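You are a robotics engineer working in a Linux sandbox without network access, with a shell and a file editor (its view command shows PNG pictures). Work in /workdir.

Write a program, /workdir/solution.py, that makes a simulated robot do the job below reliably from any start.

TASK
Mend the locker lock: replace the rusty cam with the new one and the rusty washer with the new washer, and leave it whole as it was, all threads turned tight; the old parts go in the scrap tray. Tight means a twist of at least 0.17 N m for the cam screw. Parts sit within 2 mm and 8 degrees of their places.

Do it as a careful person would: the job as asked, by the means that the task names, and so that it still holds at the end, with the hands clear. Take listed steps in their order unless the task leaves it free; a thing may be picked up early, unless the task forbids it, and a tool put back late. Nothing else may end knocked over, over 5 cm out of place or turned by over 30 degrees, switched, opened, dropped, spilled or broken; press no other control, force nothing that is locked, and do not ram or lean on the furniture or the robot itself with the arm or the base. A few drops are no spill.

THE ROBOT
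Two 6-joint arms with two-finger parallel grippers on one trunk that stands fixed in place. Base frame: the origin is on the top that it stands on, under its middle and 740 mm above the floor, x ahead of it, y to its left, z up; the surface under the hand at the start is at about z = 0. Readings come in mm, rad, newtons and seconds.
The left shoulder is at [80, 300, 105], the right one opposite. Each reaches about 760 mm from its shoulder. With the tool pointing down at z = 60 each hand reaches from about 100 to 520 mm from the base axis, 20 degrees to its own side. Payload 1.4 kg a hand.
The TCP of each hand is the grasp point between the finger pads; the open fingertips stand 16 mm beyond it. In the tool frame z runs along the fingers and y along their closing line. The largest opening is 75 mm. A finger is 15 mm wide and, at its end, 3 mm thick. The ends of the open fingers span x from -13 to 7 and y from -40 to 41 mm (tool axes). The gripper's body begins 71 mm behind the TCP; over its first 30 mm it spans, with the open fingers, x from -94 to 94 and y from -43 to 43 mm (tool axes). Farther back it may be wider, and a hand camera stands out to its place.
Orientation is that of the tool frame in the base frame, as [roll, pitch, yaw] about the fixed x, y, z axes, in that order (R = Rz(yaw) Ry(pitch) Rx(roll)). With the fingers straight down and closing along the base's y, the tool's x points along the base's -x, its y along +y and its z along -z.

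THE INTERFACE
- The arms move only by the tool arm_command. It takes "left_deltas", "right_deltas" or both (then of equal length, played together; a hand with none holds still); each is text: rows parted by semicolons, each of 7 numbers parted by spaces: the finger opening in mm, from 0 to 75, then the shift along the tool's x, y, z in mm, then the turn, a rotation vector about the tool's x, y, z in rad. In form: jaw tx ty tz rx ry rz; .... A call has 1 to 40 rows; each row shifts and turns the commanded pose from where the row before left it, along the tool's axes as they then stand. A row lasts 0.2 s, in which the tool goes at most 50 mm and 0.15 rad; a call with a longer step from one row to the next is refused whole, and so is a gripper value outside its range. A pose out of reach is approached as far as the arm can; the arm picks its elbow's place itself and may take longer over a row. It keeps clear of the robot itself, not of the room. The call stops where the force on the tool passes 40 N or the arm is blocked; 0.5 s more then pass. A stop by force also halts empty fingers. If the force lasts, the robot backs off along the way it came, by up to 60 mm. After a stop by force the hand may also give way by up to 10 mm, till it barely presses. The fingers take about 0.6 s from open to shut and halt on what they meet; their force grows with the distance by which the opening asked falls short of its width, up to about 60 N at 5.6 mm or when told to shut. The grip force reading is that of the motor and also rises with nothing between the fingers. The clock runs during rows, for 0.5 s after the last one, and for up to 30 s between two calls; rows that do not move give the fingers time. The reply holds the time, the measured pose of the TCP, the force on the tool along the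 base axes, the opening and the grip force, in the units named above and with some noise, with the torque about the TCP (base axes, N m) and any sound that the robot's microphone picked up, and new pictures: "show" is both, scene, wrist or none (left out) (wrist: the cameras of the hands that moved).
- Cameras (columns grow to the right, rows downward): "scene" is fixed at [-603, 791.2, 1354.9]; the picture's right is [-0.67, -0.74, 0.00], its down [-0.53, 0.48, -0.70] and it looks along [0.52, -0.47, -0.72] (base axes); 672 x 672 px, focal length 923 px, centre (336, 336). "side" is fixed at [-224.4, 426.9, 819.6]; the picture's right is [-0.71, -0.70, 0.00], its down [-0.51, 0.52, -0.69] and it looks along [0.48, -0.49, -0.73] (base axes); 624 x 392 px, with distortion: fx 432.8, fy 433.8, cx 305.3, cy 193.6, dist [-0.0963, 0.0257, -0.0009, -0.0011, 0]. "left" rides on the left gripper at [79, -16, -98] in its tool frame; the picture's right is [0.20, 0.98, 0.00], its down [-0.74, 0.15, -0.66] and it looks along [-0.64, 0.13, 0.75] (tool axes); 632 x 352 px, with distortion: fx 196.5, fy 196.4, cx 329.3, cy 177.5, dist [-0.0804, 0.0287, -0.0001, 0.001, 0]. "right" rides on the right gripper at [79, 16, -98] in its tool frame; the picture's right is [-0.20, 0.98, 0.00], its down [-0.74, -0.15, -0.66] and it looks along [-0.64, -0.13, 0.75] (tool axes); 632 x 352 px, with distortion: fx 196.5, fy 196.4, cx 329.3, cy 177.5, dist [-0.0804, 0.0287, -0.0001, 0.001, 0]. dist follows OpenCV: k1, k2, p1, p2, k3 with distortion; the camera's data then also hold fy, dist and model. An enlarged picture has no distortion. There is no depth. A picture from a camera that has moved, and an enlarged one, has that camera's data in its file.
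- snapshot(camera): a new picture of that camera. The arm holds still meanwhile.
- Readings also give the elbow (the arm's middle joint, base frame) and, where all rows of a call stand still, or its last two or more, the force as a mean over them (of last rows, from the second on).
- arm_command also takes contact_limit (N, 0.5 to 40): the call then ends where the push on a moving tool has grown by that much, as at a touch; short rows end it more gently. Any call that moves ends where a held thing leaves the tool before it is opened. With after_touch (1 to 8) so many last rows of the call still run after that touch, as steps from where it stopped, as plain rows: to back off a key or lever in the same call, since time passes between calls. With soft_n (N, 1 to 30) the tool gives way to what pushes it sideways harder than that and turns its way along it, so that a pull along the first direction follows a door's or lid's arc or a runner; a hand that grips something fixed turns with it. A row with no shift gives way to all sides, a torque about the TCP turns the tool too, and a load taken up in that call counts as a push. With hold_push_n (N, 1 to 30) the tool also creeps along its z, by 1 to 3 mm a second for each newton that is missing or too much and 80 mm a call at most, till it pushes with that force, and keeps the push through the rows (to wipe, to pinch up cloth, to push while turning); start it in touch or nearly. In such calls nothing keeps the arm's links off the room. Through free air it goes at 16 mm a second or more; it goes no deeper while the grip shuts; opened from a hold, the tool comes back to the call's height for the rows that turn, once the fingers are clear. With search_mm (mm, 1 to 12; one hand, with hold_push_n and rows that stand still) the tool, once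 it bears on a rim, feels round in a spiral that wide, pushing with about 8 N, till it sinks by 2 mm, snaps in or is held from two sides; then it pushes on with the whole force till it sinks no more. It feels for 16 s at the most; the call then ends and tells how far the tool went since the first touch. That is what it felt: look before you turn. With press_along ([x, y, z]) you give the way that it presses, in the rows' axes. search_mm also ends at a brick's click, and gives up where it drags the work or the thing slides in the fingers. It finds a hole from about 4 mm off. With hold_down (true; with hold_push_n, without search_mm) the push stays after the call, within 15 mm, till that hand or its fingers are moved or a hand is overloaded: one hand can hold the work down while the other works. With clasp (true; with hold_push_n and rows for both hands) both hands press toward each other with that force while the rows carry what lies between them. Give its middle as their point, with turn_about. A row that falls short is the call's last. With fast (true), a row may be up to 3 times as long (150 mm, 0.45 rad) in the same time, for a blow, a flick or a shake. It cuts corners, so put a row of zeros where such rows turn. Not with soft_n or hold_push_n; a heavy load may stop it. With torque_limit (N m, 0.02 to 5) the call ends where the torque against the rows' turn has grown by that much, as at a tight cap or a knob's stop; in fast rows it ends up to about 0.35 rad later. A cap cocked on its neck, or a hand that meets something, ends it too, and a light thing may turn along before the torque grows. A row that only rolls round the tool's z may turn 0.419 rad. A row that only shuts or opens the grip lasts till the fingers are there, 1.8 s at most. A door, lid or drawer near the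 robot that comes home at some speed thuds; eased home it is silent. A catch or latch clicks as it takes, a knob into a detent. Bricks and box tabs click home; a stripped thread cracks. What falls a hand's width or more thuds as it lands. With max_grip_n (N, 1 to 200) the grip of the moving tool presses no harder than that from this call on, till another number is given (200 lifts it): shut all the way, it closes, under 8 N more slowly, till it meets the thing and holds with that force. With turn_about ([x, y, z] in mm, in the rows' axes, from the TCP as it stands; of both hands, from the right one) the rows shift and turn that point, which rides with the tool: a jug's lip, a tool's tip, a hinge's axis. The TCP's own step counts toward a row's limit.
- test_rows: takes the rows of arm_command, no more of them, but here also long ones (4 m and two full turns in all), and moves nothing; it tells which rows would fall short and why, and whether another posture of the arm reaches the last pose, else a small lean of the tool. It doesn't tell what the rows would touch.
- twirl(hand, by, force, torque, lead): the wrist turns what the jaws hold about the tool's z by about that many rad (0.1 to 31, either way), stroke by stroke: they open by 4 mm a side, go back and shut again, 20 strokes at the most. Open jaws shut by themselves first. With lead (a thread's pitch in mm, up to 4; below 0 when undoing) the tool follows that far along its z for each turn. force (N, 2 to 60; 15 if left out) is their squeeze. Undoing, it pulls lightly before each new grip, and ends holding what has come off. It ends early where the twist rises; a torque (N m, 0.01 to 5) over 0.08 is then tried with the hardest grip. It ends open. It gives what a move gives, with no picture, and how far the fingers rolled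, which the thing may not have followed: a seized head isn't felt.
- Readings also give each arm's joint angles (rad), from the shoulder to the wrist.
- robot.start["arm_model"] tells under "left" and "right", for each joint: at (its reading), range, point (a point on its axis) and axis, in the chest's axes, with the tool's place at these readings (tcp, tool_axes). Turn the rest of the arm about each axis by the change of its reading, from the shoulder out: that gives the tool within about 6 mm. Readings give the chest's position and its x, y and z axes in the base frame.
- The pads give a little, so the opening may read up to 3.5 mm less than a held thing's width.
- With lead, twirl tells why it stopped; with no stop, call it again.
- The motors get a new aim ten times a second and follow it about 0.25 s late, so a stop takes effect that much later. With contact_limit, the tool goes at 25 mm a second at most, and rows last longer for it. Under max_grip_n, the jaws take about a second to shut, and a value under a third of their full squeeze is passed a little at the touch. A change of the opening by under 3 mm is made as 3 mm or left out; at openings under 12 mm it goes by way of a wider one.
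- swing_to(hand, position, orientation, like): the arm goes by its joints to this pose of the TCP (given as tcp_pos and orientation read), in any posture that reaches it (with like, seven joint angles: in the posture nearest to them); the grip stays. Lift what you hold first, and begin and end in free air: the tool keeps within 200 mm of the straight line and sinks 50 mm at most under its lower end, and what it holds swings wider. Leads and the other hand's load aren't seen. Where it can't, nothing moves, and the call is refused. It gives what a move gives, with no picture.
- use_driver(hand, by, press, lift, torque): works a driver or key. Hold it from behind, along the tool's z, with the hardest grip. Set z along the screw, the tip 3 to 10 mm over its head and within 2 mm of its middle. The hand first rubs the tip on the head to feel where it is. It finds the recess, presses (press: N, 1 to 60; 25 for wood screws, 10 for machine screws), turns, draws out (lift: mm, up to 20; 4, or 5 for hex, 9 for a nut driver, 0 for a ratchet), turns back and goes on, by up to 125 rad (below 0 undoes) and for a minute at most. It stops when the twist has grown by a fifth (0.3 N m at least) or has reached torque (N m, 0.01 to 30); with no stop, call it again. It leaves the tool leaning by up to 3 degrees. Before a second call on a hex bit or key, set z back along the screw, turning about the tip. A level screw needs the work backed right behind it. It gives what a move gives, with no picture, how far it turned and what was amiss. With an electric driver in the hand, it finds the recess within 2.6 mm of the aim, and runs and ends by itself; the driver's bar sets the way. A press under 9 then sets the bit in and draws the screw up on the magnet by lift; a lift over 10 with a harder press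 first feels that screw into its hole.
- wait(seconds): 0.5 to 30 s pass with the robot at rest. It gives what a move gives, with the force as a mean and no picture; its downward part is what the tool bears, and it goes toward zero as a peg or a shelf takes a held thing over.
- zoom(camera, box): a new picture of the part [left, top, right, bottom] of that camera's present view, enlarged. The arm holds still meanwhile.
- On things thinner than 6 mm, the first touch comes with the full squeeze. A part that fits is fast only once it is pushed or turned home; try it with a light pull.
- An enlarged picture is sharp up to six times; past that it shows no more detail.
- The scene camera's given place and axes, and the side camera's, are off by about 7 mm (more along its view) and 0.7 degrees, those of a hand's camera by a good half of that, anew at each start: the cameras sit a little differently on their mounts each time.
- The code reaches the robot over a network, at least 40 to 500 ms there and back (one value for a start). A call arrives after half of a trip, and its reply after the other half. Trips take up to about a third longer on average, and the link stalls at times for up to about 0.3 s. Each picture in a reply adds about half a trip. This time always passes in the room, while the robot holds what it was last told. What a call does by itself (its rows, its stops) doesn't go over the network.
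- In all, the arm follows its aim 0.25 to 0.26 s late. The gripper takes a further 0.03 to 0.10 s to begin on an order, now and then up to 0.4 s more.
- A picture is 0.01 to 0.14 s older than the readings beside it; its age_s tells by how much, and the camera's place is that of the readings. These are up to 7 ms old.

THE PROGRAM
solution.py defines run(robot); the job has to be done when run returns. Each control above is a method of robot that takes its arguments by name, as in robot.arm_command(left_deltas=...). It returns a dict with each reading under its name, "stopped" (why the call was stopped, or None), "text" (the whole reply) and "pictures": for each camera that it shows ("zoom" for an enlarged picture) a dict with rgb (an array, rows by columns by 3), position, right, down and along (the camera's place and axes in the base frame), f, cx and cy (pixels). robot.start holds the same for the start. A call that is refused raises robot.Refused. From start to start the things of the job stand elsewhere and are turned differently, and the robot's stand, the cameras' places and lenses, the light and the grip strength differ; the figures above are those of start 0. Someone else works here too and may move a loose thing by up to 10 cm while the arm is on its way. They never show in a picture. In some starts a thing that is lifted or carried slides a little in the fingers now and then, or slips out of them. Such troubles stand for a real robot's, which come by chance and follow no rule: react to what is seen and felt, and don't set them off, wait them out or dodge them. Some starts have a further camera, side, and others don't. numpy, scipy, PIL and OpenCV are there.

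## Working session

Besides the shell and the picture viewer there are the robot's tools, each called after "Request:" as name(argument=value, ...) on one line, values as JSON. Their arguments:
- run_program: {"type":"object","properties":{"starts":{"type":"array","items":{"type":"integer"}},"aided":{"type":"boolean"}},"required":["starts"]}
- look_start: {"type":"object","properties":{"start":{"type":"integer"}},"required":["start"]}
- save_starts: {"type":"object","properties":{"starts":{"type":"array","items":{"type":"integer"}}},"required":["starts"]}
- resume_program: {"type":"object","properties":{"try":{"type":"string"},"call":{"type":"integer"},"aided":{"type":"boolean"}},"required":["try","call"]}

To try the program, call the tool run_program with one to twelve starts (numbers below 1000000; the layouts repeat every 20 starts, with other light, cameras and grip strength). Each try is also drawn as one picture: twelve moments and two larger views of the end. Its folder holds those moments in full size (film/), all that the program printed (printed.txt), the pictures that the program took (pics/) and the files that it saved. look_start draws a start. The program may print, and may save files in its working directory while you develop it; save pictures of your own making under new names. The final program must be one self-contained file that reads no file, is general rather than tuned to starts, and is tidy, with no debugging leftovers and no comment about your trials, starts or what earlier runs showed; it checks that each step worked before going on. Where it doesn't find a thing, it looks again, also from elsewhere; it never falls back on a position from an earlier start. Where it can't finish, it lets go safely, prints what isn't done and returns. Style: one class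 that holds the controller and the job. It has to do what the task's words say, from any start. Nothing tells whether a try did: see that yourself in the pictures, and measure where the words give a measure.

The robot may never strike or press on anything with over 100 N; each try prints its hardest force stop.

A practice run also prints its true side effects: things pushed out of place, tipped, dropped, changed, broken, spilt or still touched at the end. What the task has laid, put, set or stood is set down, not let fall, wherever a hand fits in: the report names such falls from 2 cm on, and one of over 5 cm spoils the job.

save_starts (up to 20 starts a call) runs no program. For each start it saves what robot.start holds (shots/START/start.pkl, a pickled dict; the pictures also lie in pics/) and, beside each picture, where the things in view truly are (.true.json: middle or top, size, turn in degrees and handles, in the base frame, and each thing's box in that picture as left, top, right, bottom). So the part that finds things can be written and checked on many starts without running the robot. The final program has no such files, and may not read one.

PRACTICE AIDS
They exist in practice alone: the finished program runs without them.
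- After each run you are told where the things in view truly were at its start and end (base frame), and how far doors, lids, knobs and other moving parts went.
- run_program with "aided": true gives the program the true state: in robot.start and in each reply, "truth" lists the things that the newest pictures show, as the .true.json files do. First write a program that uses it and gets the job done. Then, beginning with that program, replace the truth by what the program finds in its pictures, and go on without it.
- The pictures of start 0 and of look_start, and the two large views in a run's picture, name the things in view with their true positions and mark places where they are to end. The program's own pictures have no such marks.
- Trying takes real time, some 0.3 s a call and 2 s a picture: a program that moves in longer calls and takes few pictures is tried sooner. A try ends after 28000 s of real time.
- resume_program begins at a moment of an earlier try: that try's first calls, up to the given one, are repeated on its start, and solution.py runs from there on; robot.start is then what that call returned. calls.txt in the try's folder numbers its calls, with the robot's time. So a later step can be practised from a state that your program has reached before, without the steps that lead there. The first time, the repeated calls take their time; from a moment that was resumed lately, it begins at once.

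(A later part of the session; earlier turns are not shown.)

View /workdir/pics/a.png

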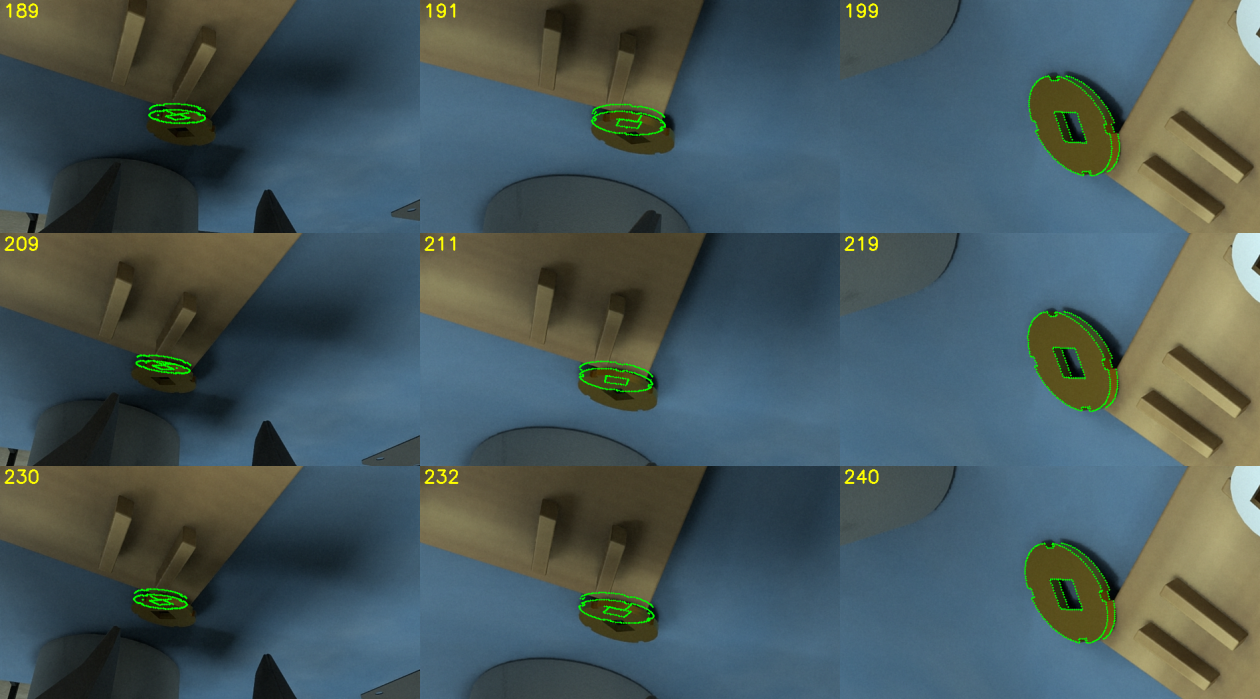

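```bash
cd /workdir; for r in 40 42 43 45 53 58; do echo == $r; grep "steer\|press_home\|seat \|fit BORE\|LOCK\|regain\|pick .*new" runs/048_start$r/log.txt | grep -v OPEN_LOCK | sed 's/np.float64//g; s/\[\] //' | cut -c1-190; done
```

```text
== 40
231 pick ['.', 'new washer'] -> True w 30.1 9.0 t 519.0
234   fit BARE_LOCK OK 0.82 0.94 [304.67 -77.88  61.13] yaw -0.1 [ 2.1 -1.9]
268   steer 14 -1.2,1.5,4.1 -1.1,0.9,4.0 0.9,1.2,4.2 -0.3,-0.1,4.3 -0.9,-0.3,3.8 none none none none none 2.5,2.3,5.5 none none none z 5.1 []
273 press_home False [(90.1), (80.8), (98.1), (94.2)] [-1.4, 0.9, 5.2] t 578.1
310   steer 14 -1.2,0.4,6.4 -0.5,0.4,6.3 -0.7,0.3,6.0 -0.7,0.2,6.1 -2.7,-0.0,4.0 -2.8,-0.2,3.9 none none none none none none none none z 1.3 []
315   fit BORE OK 0.68 1.00 [305.06 -78.97  61.21] yaw 1.1 [ 2.  -1.6]
315 press_home True [(92.5), (84.4), (99.9), (96.7)] [-1.5, -0.9, 7.7] t 636.9
318 seat ['left'] -> True w 44.5 8.9 t 642.6
375 pick ['.', 'new cam'] -> True w 22.4 8.9 t 687.1
378   fit LOCK_WITH_WASHER OK 0.83 0.67 [305.08 -77.22  60.43] yaw 91.1 [ 1.7 -1.7]
411   steer 14 -1.3,1.3,4.3 none -1.1,0.7,4.5 none -1.1,0.1,4.7 -0.0,0.3,4.4 -3.0,-0.3,2.0 -2.4,-0.1,2.3 -2.5,-0.2,2.1 -2.5,-0.2,1.9 -2.6,-0.1,1.8 -2.6,-0.1,1.9 -2.5,-0.1,2.0 -2.5,-0.1,2.2 z
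416 press_home False [(90.0), (81.0), (97.7), (94.0)] [-1.3, 0.4, 6.7] t 743.7
453   steer 14 -1.9,1.1,5.2 -0.4,0.4,4.7 -0.5,0.5,4.7 -0.6,0.2,4.5 -0.6,0.2,4.6 -1.5,0.0,3.9 -1.5,-0.0,4.0 -2.4,-0.2,3.0 none -3.0,0.0,2.9 -2.4,0.0,3.0 -2.4,0.0,3.0 -2.4,0.0,2.9 -2.4,0.0,3.0
458   fit BORE OK 0.70 1.00 [305.24 -78.68  61.81] yaw 93.5 [ 2.8 -1.8]
458 press_home True [(91.0), (82.9), (98.5), (94.5)] [0.1, -2.2, 8.2] t 799.1
461 seat ['left'] -> True w 36.2 8.9 t 804.2
== 42
164   fit BLOCK OK 0.83 0.54 [ 302.98 -140.73   22.26] yaw 71.1 [3.2 2.4]
166   fit BLOCK OK 0.84 0.51 [ 303.51 -140.46   22.43] yaw 71.2 [3.1 2.3]
170   fit BLOCK OK 0.82 0.51 [ 303.19 -139.93   22.18] yaw 71.3 [3.1 2.5]
172   fit BLOCK OK 0.84 0.33 [ 303.06 -140.     22.84] yaw 71.3 [3.4 2.4]
174   fit BLOCK OK 0.86 0.43 [ 303.31 -139.76   22.56] yaw 71.3 [3.3 2.4]
176   fit BLOCK OK 0.86 0.33 [ 303.04 -139.89   23.07] yaw 71.3 [3.3 2.4]
178   fit BLOCK OK 0.88 0.33 [ 303.07 -139.55   23.27] yaw 71.4 [3.3 2.4]
395 pick ['.', 'new washer'] -> True w 59.8 30.4 t 475.9
398   fit BARE_LOCK OK 0.71 0.98 [ 297.33 -198.08   59.04] yaw -5.0 [4.3 1.4]
410   steer 5 -1.8,-0.7,4.6 -1.4,0.4,2.2 -2.3,0.2,1.1 -2.2,0.2,1.2 z -0.9 []
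415   fit BORE OK 0.76 1.00 [ 299.15 -197.59   60.27] yaw -0.6 [4.6 1.7]
415 press_home True [(175.4), (167.7), (-177.3), (179.8)] [-0.2, -1.0, 10.9] t 504.1
418 seat ['right'] -> True w 59.8 44.1 t 508.8
428 pick ['.', 'new cam'] -> True w 59.8 22.4 t 526.0
431   fit LOCK_WITH_WASHER OK 0.83 0.72 [ 293.6  -206.5    60.31] yaw 84.5 [4.7 1.9]
463   steer 14 -1.6,2.8,3.9 -1.7,-0.2,1.9 -1.6,-0.1,1.8 -1.3,0.0,1.9 -1.3,-0.0,1.7 -1.3,-0.0,1.8 -1.3,0.0,1.8 -1.3,0.0,1.8 -1.4,0.0,1.8 -1.3,-0.0,1.8 -1.4,0.0,1.8 -1.3,0.0,1.7 -1.3,0.0,1.7 -
468   fit BORE OK 0.92 1.00 [ 296.68 -205.83   61.24] yaw 87.6 [5.3 2.6]
468 press_home True [(-95.3), (-103.4), (-87.8), (-91.5)] [0.2, -0.9, 4.4] t 570.6
471 seat ['right'] -> True w 59.8 36.4 t 574.6
475   fit BLOCK OK 0.82 0.44 [ 300.79 -140.33   21.12] yaw 71.7 [3.4 2.3]
477   fit BLOCK OK 0.79 0.43 [ 301.35 -139.73   21.98] yaw 71.8 [3.3 2.5]
== 43
221 pick ['.', 'new washer'] -> True w 30.1 9.1 t 407.1
224   fit BARE_LOCK OK 0.78 0.98 [302.52 -39.64  62.14] yaw 0.1 [-0.7 -0.9]
252   steer 12 2.9,1.1,4.0 2.8,1.1,4.1 1.6,0.7,4.1 1.5,0.7,4.0 -1.3,-0.5,2.7 -0.6,-0.2,2.8 -0.6,-0.2,2.9 -0.7,-0.3,2.8 -0.7,-0.3,2.8 -0.8,-0.4,2.6 -0.7,-0.3,2.7 z 0.3 []
257   fit BORE OK 0.87 1.00 [301.88 -39.98  62.63] yaw 4.3 [-0.6 -1.3]
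257 press_home True [(90.0), (81.8), (97.4), (94.0)] [0.4, -2.1, 9.2] t 444.4
260 seat ['left'] -> True w 44.1 9.0 t 448.8
276 pick ['.', 'new cam'] -> False w 38.0 9.0 t 470.0
294 pick ['.', 'new cam'] -> True w 43.5 9.0 t 495.2
297   fit LOCK_WITH_WASHER OK 0.86 0.69 [302.39 -37.82  61.47] yaw 93.6 [-0.8 -1.1]
324   steer 11 1.7,1.0,3.4 1.4,0.8,3.4 0.5,0.2,3.8 0.3,0.1,3.5 -0.0,-0.0,3.4 -0.1,-0.1,3.2 -0.2,-0.1,3.2 0.1,0.1,3.0 0.1,-0.0,3.0 0.0,-0.1,3.1 -0.1,-0.0,2.6 z 2.6 []
329   fit BORE OK 0.82 1.00 [300.96 -39.68  60.55] yaw 96.5 [-1.1 -1.4]
329 press_home True [(-175.8), (174.3), (-169.9), (-172.9)] [-1.3, -0.8, 0.2] t 532.4
332 seat ['left'] -> True w 57.5 9.0 t 536.1
== 45
159   fit BLOCK OK 0.85 0.68 [236.19 -10.43  21.81] yaw 120.7 [-2.4 -4.8]
161   fit BLOCK OK 0.87 0.57 [235.19 -10.55  21.5 ] yaw 120.7 [-2.3 -4.7]
164   fit BLOCK OK 0.88 0.53 [235.23 -10.98  21.26] yaw 120.7 [-2.3 -4.8]
166   fit BLOCK OK 0.88 0.54 [235.11 -10.68  21.19] yaw 120.8 [-2.2 -4.9]
168   fit BLOCK OK 0.89 0.53 [234.95 -10.73  21.03] yaw 120.9 [-2.2 -4.9]
170   fit BLOCK OK 0.88 0.51 [234.91 -11.3   20.86] yaw 120.9 [-2.2 -4.9]
172   fit BLOCK OK 0.91 0.47 [234.78 -11.    21.15] yaw 120.9 [-2.2 -4.9]
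174   fit BLOCK OK 0.93 0.37 [234.78 -11.14  21.24] yaw 120.8 [-2.2 -4.9]
176   fit BLOCK OK 0.92 0.42 [235.19 -11.49  20.93] yaw 120.8 [-2.1 -4.8]
178   fit BLOCK OK 0.92 0.37 [235.13 -11.27  20.97] yaw 120.7 [-2.2 -4.9]
180   fit BLOCK OK 0.92 0.37 [234.99 -11.74  21.27] yaw 120.7 [-2.2 -4.7]
182   fit BLOCK OK 0.92 0.37 [234.92 -11.59  20.97] yaw 120.7 [-2.2 -4.8]
243 pick ['.', 'new washer'] -> True w 38.1 30.4 t 505.3
246   fit BARE_LOCK OK 0.79 0.81 [ 302.32 -179.79   60.49] yaw -87.5 [-4.  -2.4]
260   steer 5 2.8,1.2,2.2 2.6,1.1,2.1 0.3,0.0,2.5 -1.1,0.3,0.8 z 0.1 []
265   fit BORE OK 0.77 1.00 [ 299.43 -181.52   58.84] yaw -82.9 [-4.1 -1.8]
265 press_home True [(-177.1), (174.9), (-169.9), (-173.1)] [-0.2, -2.4, 7.4] t 539.8
268 seat ['right'] -> True w 38.1 44.4 t 545.4
286 pick ['.', 'new cam'] -> True w 38.1 22.4 t 571.5
289   fit LOCK_WITH_WASHER OK 0.81 0.61 [ 302.5  -174.47   62.36] yaw 92.2 [-3.5 -2.9]
303   steer 4 1.6,-2.4,1.5 1.0,-2.0,1.3 0.0,-0.1,1.3 z -0.5 []
308   fit BORE OK 0.97 1.00 [ 300.58 -176.81   59.86] yaw 95.8 [-2.5 -3.1]
308 press_home True [(-90.9), (-99.1), (-83.6), (-87.1)] [-1.0, 0.0, 4.3] t 605.5
311 seat ['right'] -> True w 38.1 36.4 t 610.0
315   fit BLOCK OK 0.96 0.49 [234.57 -11.28  21.  ] yaw 121.3 [-2.  -5.2]
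317   fit BLOCK OK 0.94 0.43 [234.35 -12.01  21.61] yaw 121.3 [-2.1 -5.2]
== 53
144   fit BLOCK OK 0.69 0.71 [ 207.88 -177.3    17.42] yaw 54.7 [ 4.1 -0.6]
146   fit BLOCK OK 0.63 0.68 [ 208.7  -177.59   17.71] yaw 54.6 [ 4.2 -0.6]
150   fit BLOCK OK 0.55 0.54 [ 208.84 -177.23   17.28] yaw 54.5 [ 4.2 -0.3]
152   fit BLOCK NO 0.37 0.38 [ 208.4  -176.79   17.25] yaw 54.7 [ 4.  -0.3]
154   fit BLOCK NO 0.41 0.41 [ 208.28 -176.52   17.07] yaw 54.7 [ 4.  -0.4]
156   fit BLOCK NO 0.35 0.38 [ 208.66 -176.82   17.59] yaw 54.7 [ 4.3 -0.3]
158   fit BLOCK NO 0.37 0.37 [ 208.94 -177.33   17.24] yaw 54.5 [ 4.2 -0.3]
309 pick ['.', 'new washer'] -> True w 60.0 30.5 t 432.9
312   fit BARE_LOCK NO 0.32 0.94 [ 296.19 -200.32   59.41] yaw 91.2 [ 3.1 -1.8]
314   fit BARE_LOCK OK 0.86 0.91 [ 297.52 -192.42   56.2 ] yaw 91.3 [ 3.5 -1.3]
346   steer 14 3.0,1.8,4.0 -0.9,0.1,3.2 -0.5,-0.2,2.7 -0.6,-0.2,2.7 -0.6,-0.1,2.3 -0.6,-0.1,2.6 -0.7,0.3,2.0 -0.7,0.3,2.2 -0.7,0.3,2.0 -0.7,0.3,2.0 -0.8,0.3,2.0 -0.8,0.3,2.0 -0.9,0.4,1.6 -1.
351   fit BORE OK 0.90 1.00 [ 301.01 -192.97   56.55] yaw 96.0 [ 3.6 -0.2]
351 press_home True [(-74.9), (-83.1), (-67.7), (-71.1)] [-2.6, -0.2, 8.4] t 480.7
354 seat ['right'] -> True w 60.0 43.7 t 484.5
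366 pick ['.', 'new cam'] -> True w 60.0 22.3 t 503.0
369   fit LOCK_WITH_WASHER OK 0.80 0.69 [ 298.63 -191.45   58.09] yaw 90.8 [ 3.3 -1.3]
377   steer 3 1.6,0.6,3.2 -0.4,0.2,1.6 -0.4,0.1,2.0 z 2.0 []
382   fit BORE OK 0.98 1.00 [ 300.85 -191.61   56.99] yaw 94.4 [ 3.3 -1. ]
382 press_home True [(-88.7), (-96.3), (-80.8), (-84.9)] [-1.8, -1.4, 7.0] t 526.4
385 seat ['right'] -> True w 60.0 36.2 t 530.2
390   fit BLOCK OK 0.73 0.46 [ 205.18 -175.58   21.36] yaw 54.6 [ 3.4 -1.1]
392   fit BLOCK OK 0.73 0.45 [ 205.83 -175.95   21.36] yaw 54.6 [ 3.5 -1. ]
410   fit BLOCK OK 0.59 0.46 [ 207.86 -177.02   16.92] yaw 54.6 [ 4.2 -0.7]
412   fit BLOCK NO 0.38 0.43 [ 208.85 -176.71   16.97] yaw 54.7 [ 4.2 -0.6]
413   fit BLOCK NO 0.41 0.44 [ 208.74 -177.02   17.  ] yaw 54.5 [ 4.3 -0.8]
414   fit BLOCK NO 0.42 0.43 [ 208.95 -177.13   17.4 ] yaw 54.7 [ 4.5 -0.2]
419   fit BLOCK OK 0.60 0.46 [ 207.79 -177.21   16.88] yaw 54.5 [ 4.1 -0.6]
421   fit BLOCK NO 0.42 0.43 [ 208.43 -176.85   17.03] yaw 54.7 [ 4.2 -0.7]
422   fit BLOCK NO 0.43 0.42 [ 208.69 -177.12   17.3 ] yaw 54.6 [ 4.6 -0.2]
423   fit BLOCK NO 0.46 0.42 [ 208.36 -176.87   16.78] yaw 54.3 [ 4.1 -1.3]
428   fit BLOCK OK 0.59 0.46 [ 207.75 -177.03   16.87] yaw 54.5 [ 4.2 -0.8]
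430   fit BLOCK NO 0.42 0.42 [ 208.74 -176.59   16.9 ] yaw 54.5 [ 3.8 -1. ]
431   fit BLOCK NO 0.39 0.42 [ 208.35 -176.84   16.39] yaw 54.7 [ 3.9 -1.4]
432   fit BLOCK NO 0.42 0.42 [ 209.02 -177.17   17.3 ] yaw 54.2 [ 4.1 -0.7]
437   fit BLOCK OK 0.61 0.46 [ 207.74 -177.08   16.77] yaw 54.5 [ 4.1 -0.7]
439   fit BLOCK NO 0.39 0.43 [ 208.44 -176.92   16.83] yaw 54.7 [ 4.1 -0.8]
440   fit BLOCK NO 0.40 0.42 [ 208.66 -176.99   17.11] yaw 54.4 [ 4.4 -0.7]
441   fit BLOCK NO 0.41 0.42 [ 208.72 -176.95   17.21] yaw 53.9 [ 3.8 -1.6]
== 58
226   fit BLOCK OK 0.88 0.68 [225.31  -8.32  22.94] yaw 61.9 [ 2.5 -0.5]
228   fit BLOCK OK 0.84 0.60 [226.23  -8.37  22.78] yaw 61.9 [ 2.5 -0.5]
232   fit BLOCK OK 0.75 0.44 [225.49  -7.95  22.61] yaw 62.1 [ 2.4 -0.3]
234   fit BLOCK OK 0.81 0.64 [225.41  -8.17  22.52] yaw 62.2 [ 2.4 -0.3]
236   fit BLOCK OK 0.75 0.45 [223.29 -11.23  22.5 ] yaw 60.4 [ 2.4 -0.3]
238   fit BLOCK OK 0.80 0.57 [221.76 -10.86  22.01] yaw 60.8 [ 2.3 -0.2]
240   fit BLOCK OK 0.75 0.43 [222.46 -11.1   21.88] yaw 60.6 [ 2.5 -0.3]
242   fit BLOCK OK 0.81 0.62 [222.02 -11.13  22.13] yaw 60.8 [ 2.4 -0.2]
244   fit BLOCK OK 0.74 0.43 [221.27 -12.66  22.12] yaw 60.1 [ 2.5 -0.3]
246   fit BLOCK OK 0.77 0.44 [221.59 -12.9   22.14] yaw 60.1 [ 2.4 -0.3]
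248   fit BLOCK OK 0.75 0.45 [221.31 -12.96  22.  ] yaw 60.0 [ 2.3 -0.1]
250   fit BLOCK OK 0.76 0.44 [221.46 -13.09  21.98] yaw 60.0 [ 2.3 -0.1]
436 pick ['.', 'new washer'] -> True w 42.0 30.5 t 594.5
439   fit BARE_LOCK OK 0.70 0.93 [ 299.34 -142.05   59.75] yaw 2.7 [ 2.7 -1.3]
456   steer 5 1.3,-0.5,3.4 -1.7,0.1,1.9 -1.2,0.1,2.3 0.2,-0.0,1.7 0.1,0.1,1.6 z 1.6 []
461   fit BORE OK 0.85 1.00 [ 301.05 -142.56   58.29] yaw 7.9 [ 0.2 -1.1]
461 press_home True [(-130.5), (-138.0), (-122.8), (-125.8)] [0.5, -0.9, 4.8] t 633.3
464 seat ['right'] -> True w 42.0 44.5 t 638.1
479 pick ['.', 'new cam'] -> True w 42.0 22.4 t 658.2
482   fit LOCK_WITH_WASHER OK 0.80 0.68 [ 300.87 -141.25   58.71] yaw 91.4 [ 2.4 -1.1]
496   steer 5 1.2,0.8,4.7 -2.4,2.1,3.3 -0.3,0.6,2.9 -0.0,0.3,2.5 -0.1,0.2,2.2 z 2.2 []
501   fit BORE OK 0.88 1.00 [ 302.34 -140.98   57.94] yaw 97.3 [ 0.1 -1.4]
501 press_home True [(-86.9), (-94.5), (-79.0), (-82.2)] [0.1, -0.2, 4.0] t 689.8
504 seat ['right'] -> True w 42.0 36.4 t 694.1
508   fit BLOCK OK 0.80 0.54 [221.9  -14.15  21.93] yaw 58.2 [ 2.7 -0.4]
510   fit BLOCK OK 0.81 0.52 [222.35 -14.62  22.11] yaw 58.2 [ 2.7 -0.4]
519   fit BLOCK OK 0.81 0.54 [221.46 -15.08  22.13] yaw 58.4 [ 2.8 -0.3]
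521   fit BLOCK OK 0.81 0.52 [221.48 -15.04  22.2 ] yaw 58.4 [ 2.8 -0.3]
539   fit BLOCK OK 0.80 0.54 [221.89 -16.61  22.01] yaw 58.8 [ 2.8 -0.3]
543   fit BLOCK OK 0.79 0.54 [222.09 -16.51  21.71] yaw 58.8 [ 2.7 -0.4]
547   fit BLOCK OK 0.78 0.54 [222.1  -16.07  22.33] yaw 58.8 [ 2.7 -0.5]
549   fit BLOCK OK 0.81 0.53 [222.41 -16.4   22.21] yaw 58.8 [ 2.7 -0.4]
```

```bash
cd /workdir; wc -l src/*.py; cat src/10_geometry.py src/20_shapes.py
```

```text
   81 src/10_geometry.py
  135 src/20_shapes.py
  193 src/30_vision.py
  273 src/50_controller.py
  105 src/60_sight.py
  292 src/70_screw.py
  219 src/75_parts.py
   98 src/78_seat.py
   82 src/90_job.py
 1478 total
"""Mend the locker lock: swap its cam and washer for new ones and tighten the screw again.

Lengths are in mm, poses are 4 x 4 matrices in the base frame. A part's own frame lies in the middle
of its hole on the top face, with z up and x along the cam's tongue. The arms' readings are only
locally true, so each thing is measured with the camera of the hand that is about to touch it.
"""
from contextlib import suppress
from functools import partial
from itertools import product
from types import SimpleNamespace as Record

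import cv2
import numpy as np
from scipy.spatial.transform import Rotation

# ------------------------------------------------------------------------------------- geometry


def rotation(vector):
    return cv2.Rodrigues(np.asarray(vector, float).reshape(3, 1))[0]


def rotvec(matrix):
    return Rotation.from_matrix(matrix[:3, :3]).as_rotvec()


def frame(turn=np.eye(3), place=(0, 0, 0)):
    pose = np.eye(4)
    pose[:3, :3], pose[:3, 3] = turn, place
    return pose


def inverse(pose):
    return frame(pose[:3, :3].T, -pose[:3, :3].T @ pose[:3, 3])


def shift(x=0, y=0, z=0):
    return frame(place=(x, y, z))


def spin(x=0, y=0, z=0):
    """A turn by a rotation vector in degrees."""
    return frame(rotation(np.radians([x, y, z])))


def apply(pose, points):
    return np.asarray(points, float) @ pose[:3, :3].T + pose[:3, 3]


def blend(start, end, share):
    step = inverse(start) @ end
    return start @ frame(rotation(rotvec(step) * share), step[:3, 3] * share)


def yaw_of(pose):
    return np.degrees(np.arctan2(pose[1, 0], pose[0, 0]))


def tilt_of(pose):
    return np.degrees(np.arccos(min(1, abs(pose[2, 2]))))


def level(pose):
    return shift(*pose[:3, 3]) @ spin(z=yaw_of(pose))


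def wrap(degrees, period=360):
    return (degrees + period / 2) % period - period / 2


def reaching(heading, lean=0):
    """The tool pose that has the fingertips' lowest edge at the origin.

    The hand faces along the heading, with its camera behind it, and points that way by the lean.
    """
    contact = 1.4 + np.clip(lean / 6, -4, 4)
    corner = 7 if lean > 0 else -4.2
    rise = (corner - contact) * np.sin(np.radians(lean))
    return shift(z=rise) @ spin(z=heading) @ spin(y=180 - lean) @ shift(-contact, 0, -16)


# --------------------------------------------------------------------------------------- shapes


def arc(radius, first=0, last=360, centre=(0, 0)):
    angles = np.radians(np.linspace(first, last, max(4, int(abs(last - first) / 7.5)) + 1))
    return np.c_[np.cos(angles), np.sin(angles)] * radius + centre


def rectangle(length, width, centre=(0, 0)):
    return np.array([[-1, -1], [1, -1], [1, 1], [-1, 1], [-1, -1]]) * (length / 2, width / 2) + centre


def prism(outline, *heights):
    return np.vstack([np.c_[outline, np.full(len(outline), z)] for z in heights])


def edges(corners, step=.8, underside=False):
    """Samples along a line of points: place, direction, and whether only a facing wall shows it."""
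    rows, corners = [], np.asarray(corners, float)
    for a, b in zip(corners[:-1], corners[1:]):
        length = np.linalg.norm(b - a)
        count = max(1, round(length / step))
        if length > 1e-6:
            rows += [[*(a + (b - a) * (k + .5) / count), *(b - a) / length, underside]
                     for k in range(count)]
    return np.array(rows)


def plate(outlines, top, bottom, step=.8):
    return np.vstack([edges(prism(outline, z), step, z == bottom)
                      for z in (top, bottom) for outline in outlines])


def washer_outline():
    quarter = np.vstack([[[14.5, -1.5], [14.5, 1.5]], arc(15.96, 5.4, 84.6)])
    return np.vstack([quarter @ spin(z=90 * k)[:2, :2].T for k in range(4)] + [quarter[:1]])


def cam_outline():
    return np.vstack([arc(12, 80, 280), arc(3, -80, 0, (30, -4)), arc(3, 0, 80, (30, 4)),
                      arc(12, 80, 280)[:1]])


def fingertips(opening):
    """The fingers' edges that a hand's camera sees, in the tool's axes, from the fingers' end."""
    rows = []
    for side in (1, -1):
        inner = opening / 2 + .1
        for a, b, step in (((4.5, 0, 16), (-3, 0, 16), .7), ((-5.6, 0, 14.5), (-18.5, 0, 0), 1.5),
                           ((6.7, 1.2, 15.3), (6.7, 2.1, 15.3), .15), ((7, 3.18, 13), (7.1, 5.73, -2), 1)):
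            rows.append(edges((np.array([a, b]) + (0, inner, -16)) * (1, side, 1), step))
    return Record(edges=np.vstack(rows), size=35)


def finger_solids(opening):
    """Convex pieces of the two fingers, in the tool frame."""
    sections = [(16, -4.5, 3), (-10, -28, 7.5), (-58, -70, 28)]
    return [np.array([(x, side * (opening / 2 + y), z) for z, front, thick in pair
                      for x in (front, 7.2) for y in (0, thick)])
            for side in (1, -1) for pair in (sections[:2], sections[1:])]


def hand_points(opening):
    """Points on the fingers and on the gripper's body, in the tool frame."""
    fingers = [(solid[:4] + (solid[4:8] - solid[:4]) * share) * (1, side, 1)
               for solid in finger_solids(opening)[:2] for side in (1, -1)
               for share in np.linspace(0, 1, 9)]
    fingers += [(ring + ring[::-1]) / 2 for ring in fingers]
    return np.vstack(fingers + [list(product(np.linspace(-94, 100, 9), (-46, 0, 46), (-71, -120)))])


HOLE = rectangle(9.6, 9.6)[::-1]
WASHER_OUTLINE, CAM_OUTLINE = washer_outline(), cam_outline()
PITCH = 1.
BLOCK_AT, RAILS_AT = (0, -33), [(x, 25.5) for x in (-51.5, -29.5, 15.5, 49)]

# A shape has edges, points on its face that show its colour, a size and a period of symmetry.
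# A grip is a heading, an offset along x, the width between the fingers, and a cost.
WASHER = Record(edges=plate([WASHER_OUTLINE, HOLE], 0, -3), outline=WASHER_OUTLINE, size=32,
                period=90, face=arc(10)[::4],
                grips=[(heading, 0, 32, .5 if heading % 90 else 0) for heading in range(0, 360, 15)])
CAM = Record(edges=plate([CAM_OUTLINE, HOLE], 0, -3), outline=CAM_OUTLINE, size=40, period=360,
             face=np.vstack([arc(9.5)[::6], rectangle(12, 7, (21, 0))]),
             grips=[(0, 0, 24, 0), (180, 0, 24, 0), (90, 10.5, 45, 4), (270, 10.5, 45, 4)])
STACK = Record(edges=np.vstack([plate([CAM_OUTLINE], 0, -3), plate([WASHER_OUTLINE], -3, -6)]),
               solids=[prism(CAM_OUTLINE, 0, -3)], size=42, period=360,
               face=np.vstack([arc(11)[::6], rectangle(12, 7, (21, 0))]))
SCREW = Record(edges=np.vstack([plate([arc(7.5)], 1, 0), edges(prism(arc(4.5), 5)),
                                *[edges(prism(arc(5.5), z), underside=True) for z in (1, 3.8)]]),
               solids=[prism(arc(5.5), 1, 4.4)], size=20, period=360,
               head=np.vstack([prism(arc(7.5), 0, 1), prism(arc(5.2), 5)]))
SCREW.hull = np.vstack([SCREW.head, prism(arc(2.5), -10)])
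BORE = Record(edges=edges(prism(arc(2.5), -.2), .3), size=8)
SPINDLE = Record(edges=np.vstack([BORE.edges, edges(prism(rectangle(9, 9), -.2))]), size=12)
BARE_LOCK = Record(edges=np.vstack([SPINDLE.edges, edges(prism(arc(9), -6))]), size=20,
                   solids=[prism(rectangle(9, 9), -.2, -5.9)])
LOCK_WITH_WASHER = Record(edges=np.vstack([SPINDLE.edges, plate([WASHER_OUTLINE], -3, -6)]), size=32)
OPEN_LOCK = Record(edges=np.vstack([SPINDLE.edges, STACK.edges]), solids=STACK.solids, size=42)
LOOSE_SCREW = Record(edges=np.vstack([SCREW.edges, edges(prism(arc(2.25), -10), .3, underside=True)]),
                     solids=SCREW.solids + [prism(arc(7.5), 0, 1)], size=20)
BLOCK = Record(edges=np.vstack([plate([rectangle(28, 22)], 0, -12), edges(prism(arc(3.5), 0), .3)]), size=28)
TRAY = Record(edges=plate([rectangle(130, 110)], 0, -30, 4), size=150, period=180,
              face=np.vstack([rectangle(100, 80), rectangle(50, 40)]))
BOARD = Record(edges=np.vstack([plate([rectangle(140, 100)], 0, -8, 4),
                                edges(prism(rectangle(28, 22, BLOCK_AT), 12), 3),
                                edges(prism(arc(3.5, centre=BLOCK_AT)[::3], 12), 2),
                                *[edges(prism(rectangle(5, 26, at), 8), 4) for at in RAILS_AT[:2]]]),
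               size=100, period=360, face=np.vstack([rectangle(120, 80), rectangle(60, 30)]))

# Obstacles: the middle of the top, length, width and corner radius, in the frame of a thing.
MAST = [((0, 0, 55), 0, 0, 50), ((0, 0, 105), 0, 0, 33), ((0, 0, 900), 0, 0, 25)]
DOOR = [((-106, -21, -24), 248, 198, 0), ((0, 0, -6), 0, 0, 9),
        *[((x, -21, -12), 3, 198, 0) for x in (-228.5, 16.5)],
        *[((-106, y, -12), 248, 3, 0) for y in (-118.5, 76.5)],
        *[((-128, y, -12), 170, 26, 0) for y in (-127, 85)]]
FITTINGS = [((0, 0, 0), 140, 100, 0), ((*BLOCK_AT, 18), 28, 22, 0),
            *[((*at, 8), 5, 26, 0) for at in RAILS_AT]]
SPARE_CAM = [((10.5, 0, 0), 45, 24, 0)]

# How the old parts look while they lie on the spindle.
MOUNTED = {"rusty cam": Record(**vars(CAM) | vars(OPEN_LOCK)),
           "rusty washer": Record(**vars(WASHER) | {"edges": LOCK_WITH_WASHER.edges + 3 * np.eye(7)[2]})}

# A colour is a tint and its spread.
BRASS, STEEL, RUST = (.24, .88, .14, .3), (.01, .07, .12, .17), (.45, .33, .14, .18)
WOOD, RED = (.19, .36, .14, .18), (1, .1, .35, .25)

# The things to be found: shape, colour, and the heights at which the top face may lie.
THINGS = {
    "lock": (STACK, RUST, (60,)), "tray": (TRAY, RED, (30,)), "board": (BOARD, WOOD, (8,)),
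    "new washer": (WASHER, BRASS, (6, 40)), "new cam": (CAM, STEEL, (4, 19, 40)),
    "rusty washer": (WASHER, RUST, (6, 40)), "rusty cam": (CAM, RUST, (6, 40)),
}
```

```bash
cd /workdir; cat src/30_vision.py
```

```text
# --------------------------------------------------------------------------------------- vision


def camera_pose(picture):
    axes = np.c_[picture["right"], picture["down"], picture["along"]]
    return frame(Rotation.from_matrix(axes).as_matrix(), picture["position"])


def make_view(picture, pose):
    """A picture with its camera. Its screens are pixel tests for what stands in front."""
    image = cv2.GaussianBlur(picture["rgb"].astype(np.float32), (0, 0), .8)
    return Record(image=image, pose=pose, focal=picture["f"], screens=[],
                  centre=np.array([picture["cx"], picture["cy"]]))


def project(view, points):
    local = apply(inverse(view.pose), points)
    return view.centre + view.focal * local[..., :2] / np.maximum(local[..., 2:], 1)


def in_picture(view, pixels, border=3):
    return ((pixels > border) & (pixels < np.array(view.image.shape[1::-1]) - border)).all(-1)


def sample(image, pixels):
    grid = np.clip(pixels - .5, -9, 9999).astype(np.float32).reshape(len(pixels), -1, 2)
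    values = cv2.remap(image, grid, None, cv2.INTER_LINEAR, borderMode=cv2.BORDER_REPLICATE)
    return values.reshape(pixels.shape[:-1] + image.shape[2:])


def silhouette(view, points, grow=2.5):
    """A test for whether pixels lie within the convex outline of these points."""
    hull = cv2.convexHull(project(view, points).astype(np.float32))[:, 0]
    sides = np.roll(hull, -1, 0) - hull
    normals = sides[:, ::-1] * (1, -1) / (np.linalg.norm(sides, axis=1)[:, None] + 1e-9)
    return lambda pixels: (pixels @ normals.T - (hull * normals).sum(1) < grow).all(-1)


def plate_screen(view, pose, outline):
    """A test for whether pixels are covered by a plate with a square hole."""
    body = silhouette(view, apply(pose, prism(outline, 0, -3)))
    top, bottom = (silhouette(view, apply(pose, prism(HOLE, z)), -2.5) for z in (0, -3))
    return lambda pixels: body(pixels) & ~(top(pixels) & bottom(pixels))


def facing(rows, eye):
    """Which edges aren't hidden beneath their own wall from an eye in the shape's frame."""
    sight = eye - rows[:, :3]
    sight /= np.linalg.norm(sight, axis=1)[:, None]
    return (rows[:, 6] == 0) | (rows[:, 4] * sight[:, 0] - rows[:, 3] * sight[:, 1] > .12)


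def shown_edges(view, shape, pose):
    """The edges of a shape that the camera can see."""
    rows = shape.edges
    shown = facing(rows, apply(inverse(pose), view.pose[:3, 3]))
    pixels = project(view, apply(pose, rows[:, :3]))
    for solid in getattr(shape, "solids", ()):
        below = rows[:, 2] < solid[:, 2].min() + .01
        shown &= ~(below & silhouette(view, apply(pose, solid), -.5)(pixels))
    return rows[shown & unscreened(view, pixels)]


def find_edges(view, points, directions, reach):
    """For each edge point: its normal in the picture, the way to the picture's edge, and a weight."""
    pixels = project(view, points)
    along = project(view, points + directions * .1) - pixels
    along /= np.linalg.norm(along, axis=1)[:, None] + 1e-9
    normals = along[:, ::-1] * (1, -1)
    steps = np.arange(-int(2 * reach) - 4, int(2 * reach) + 5) / 2
    grid = (pixels[:, None, None] + steps[:, None, None] * normals[:, None, None]
            + np.array([-1.5, 0, 1.5])[:, None] * along[:, None, None])
    profile = sample(view.image, grid).mean(2)
    slope = np.linalg.norm(profile[:, 4:] - profile[:, :-4], axis=2)
    slope *= 5 / np.sqrt(profile.mean((1, 2)) + 10)[:, None]
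    steps, middle = steps[3:-3], slope[:, 1:-1]
    peaks = (middle >= slope[:, :-2]) & (middle >= slope[:, 2:])
    best = (peaks * middle / (middle + 6) * np.exp(-(steps / reach) ** 2)).argmax(1)
    each = np.arange(len(best))
    a, b, c = (slope[each, best + k] for k in range(3))
    offsets = steps[best] + np.clip((a - c) / np.minimum(a - 2 * b + c, -1e-6), -2, 2) / 4
    return normals, offsets, peaks[each, best] * b ** 2 / (b ** 2 + 9)


def fit(view, shape, pose, slack=(8, 8, 8, 6, 6, 8), reach=1.8):
    """Pull a shape's edges onto the picture's. The slack (mm, degrees) ties it to the first pose."""
    prior, stiffness = pose, np.diag(1 / np.r_[slack[:3], np.radians(slack[3:])] ** 2)
    scale = view.focal / np.linalg.norm(pose[:3, 3] - view.pose[:3, 3])
    for span in np.geomspace(max(3, reach * scale), 2.5, 9):
        rows = shown_edges(view, shape, pose)
        if len(rows) < 8:
            return Record(pose=pose, score=0., share=0.)
        points = apply(pose, rows[:, :3])
        normals, offsets, weights = find_edges(view, points, rows[:, 3:6] @ pose[:3, :3].T, span)
        local = apply(inverse(view.pose), points)
        pull = np.c_[normals, -(normals * local[:, :2]).sum(1) / local[:, 2]] * view.focal / local[:, 2:]
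        pull = pull @ view.pose[:3, :3].T @ pose[:3, :3]
        jacobian = np.c_[pull, np.cross(rows[:, :3], pull)]
        back, step = inverse(pose) @ prior, np.zeros(6)
        for width in np.array([.6, .4, .3, .25]) * span:
            trust = weights / (1 + ((offsets - jacobian @ step) / width) ** 2) ** 2 / max(1, span / 3) ** 2
            step = np.linalg.solve(jacobian.T @ (jacobian * trust[:, None]) + stiffness,
                                   jacobian.T @ (trust * offsets)
                                   + stiffness @ np.r_[back[:3, 3], rotvec(back)])
        pose = pose @ frame(rotation(step[3:]), step[:3])
    agreement = weights * np.exp(-.5 * (offsets - jacobian @ step) ** 2)
    return Record(pose=pose, score=agreement.mean(), share=len(rows) / len(shape.edges))


def tint(rgb):
    """How much redder than green and how much greener than blue, whatever the brightness."""
    logs = np.log(rgb + 12)
    return logs[..., :2] - logs[..., 1:]


def likeness(rgb, colour):
    """From 0 to 1, how well pixels agree with a colour: its tint and the spread of that."""
    return np.exp(-.5 * (((tint(rgb) - colour[:2]) / colour[2:]) ** 2).sum(-1) ** 2).astype(np.float32)


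def unscreened(view, pixels):
    seen = in_picture(view, pixels)
    for screen in view.screens:
        seen &= ~screen(pixels)
    return seen


def edge_maps(view, plane, scale, cells, colour):
    """The picture laid onto a plane: how strong its edges are in eight directions, then its colour."""
    native = view.focal / np.linalg.norm(plane[:3, 3] - view.pose[:3, 3])
    image = cv2.GaussianBlur(view.image, (0, 0), max(.3, .5 * native / scale))
    axis = np.arange(-cells, cells + 1) / scale
    pixels = project(view, apply(plane, np.dstack([*np.meshgrid(axis, axis), np.zeros((len(axis),) * 2)])))
    seen, top = unscreened(view, pixels), cv2.GaussianBlur(sample(image, pixels), (0, 0), .8)
    dx, dy = (cv2.Sobel(np.log(top + 12), cv2.CV_32F, k, 1 - k) / 8 for k in (1, 0))
    slopes = [np.linalg.norm(dx * float(np.cos(a)) + dy * float(np.sin(a)), axis=2)
              for a in np.arange(8) * np.pi / 8]
    slopes = [np.maximum(slopes[k] - .7 * slopes[k - 4], 0) for k in range(8)]
    maps = [np.where(seen, slope / (slope + .05), np.float32(.2)) for slope in slopes]
    return maps + [np.where(seen, likeness(top, colour), np.float32(.4))] if colour else maps


def candidates(view, shape, colour, around, radius, yaws=(0,), heights=(0,), tilts=((0, 0),)):
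    """Scores and poses, best first, where a shape shows in planes near that of a given pose."""
    scale = min(44 / shape.size, 1.2 * view.focal / np.linalg.norm(around[:3, 3] - view.pose[:3, 3]))
    rows = shape.edges[(shape.edges[:, 6] == 0) | (radius < 100)]
    rows = rows[::max(1, len(rows) // 100)]
    pad = int((np.linalg.norm(rows[:, :2], axis=1) + 2 * np.abs(rows[:, 2])).max() * scale) + 2
    free, found = int(radius * scale), []

    def gather(maps, points, layers):
        cells = np.clip(np.round(points * scale), -pad, pad).astype(int) + pad
        return sum(maps[k][y:y + 2 * free + 1, x:x + 2 * free + 1]
                   for (x, y), k in zip(cells, layers)) / len(cells)

    for height, tilt in product(heights, tilts):
        plane = around @ shift(z=height) @ spin(*tilt)
        maps = edge_maps(view, plane, scale, free + pad, colour)
        eye = apply(inverse(plane), view.pose[:3, 3])
        for yaw in yaws:
            shown = rows[facing(rows, apply(spin(z=-yaw), eye))]
            ends = apply(spin(z=yaw), [shown[:, :3], shown[:, :3] + shown[:, 3:6]]) - eye
            points, ahead = eye[:2] - ends[..., :2] * eye[2] / ends[..., 2:]
            across = np.arctan2(*(ahead - points).T[::-1]) * 8 / np.pi + 4
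            score = gather(maps, points, np.round(across).astype(int) % 8)
            if colour:
                score *= .25 + gather(maps, shape.face @ spin(z=yaw)[:2, :2].T, [8] * len(shape.face))
            y, x = np.unravel_index(score.argmax(), score.shape)
            found.append((score[y, x], plane @ shift((x - free) / scale, (y - free) / scale) @ spin(z=yaw)))
    return sorted(found, key=lambda each: -each[0])


def measure(view, shape, starts, colour=None, least=.55, **options):
    """The best fit of a shape from several first poses, or None if the shape isn't there."""
    best = max((fit(view, shape, pose, **options) for pose in starts), key=lambda each: each.score)
    if best.score < least or best.share < .25:
        return None
    if colour:
        pixels = project(view, apply(best.pose, prism(shape.face, 0)))
        rgb = sample(view.image, pixels)[unscreened(view, pixels)]
        glare = np.clip((rgb[:, 1] - 170) / 50, 0, 1) * (shape.size < 50)
        if len(rgb) == 0 or np.maximum(likeness(rgb, colour), glare).mean() < .35:
            return None
    return best.pose


def search(view, shape, guess, radius, colour=None, yaws=(-6, 0, 6), heights=(-5, 0, 5), tilts=((0, 0),),
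           **options):
    """The pose of a shape within a radius of a guess, or None."""
    starts = [pose for _, pose in candidates(view, shape, colour, guess, radius, yaws, heights, tilts)[:5]]
    return measure(view, shape, [guess] + starts, colour, reach=shape.size / 18, **options)
```

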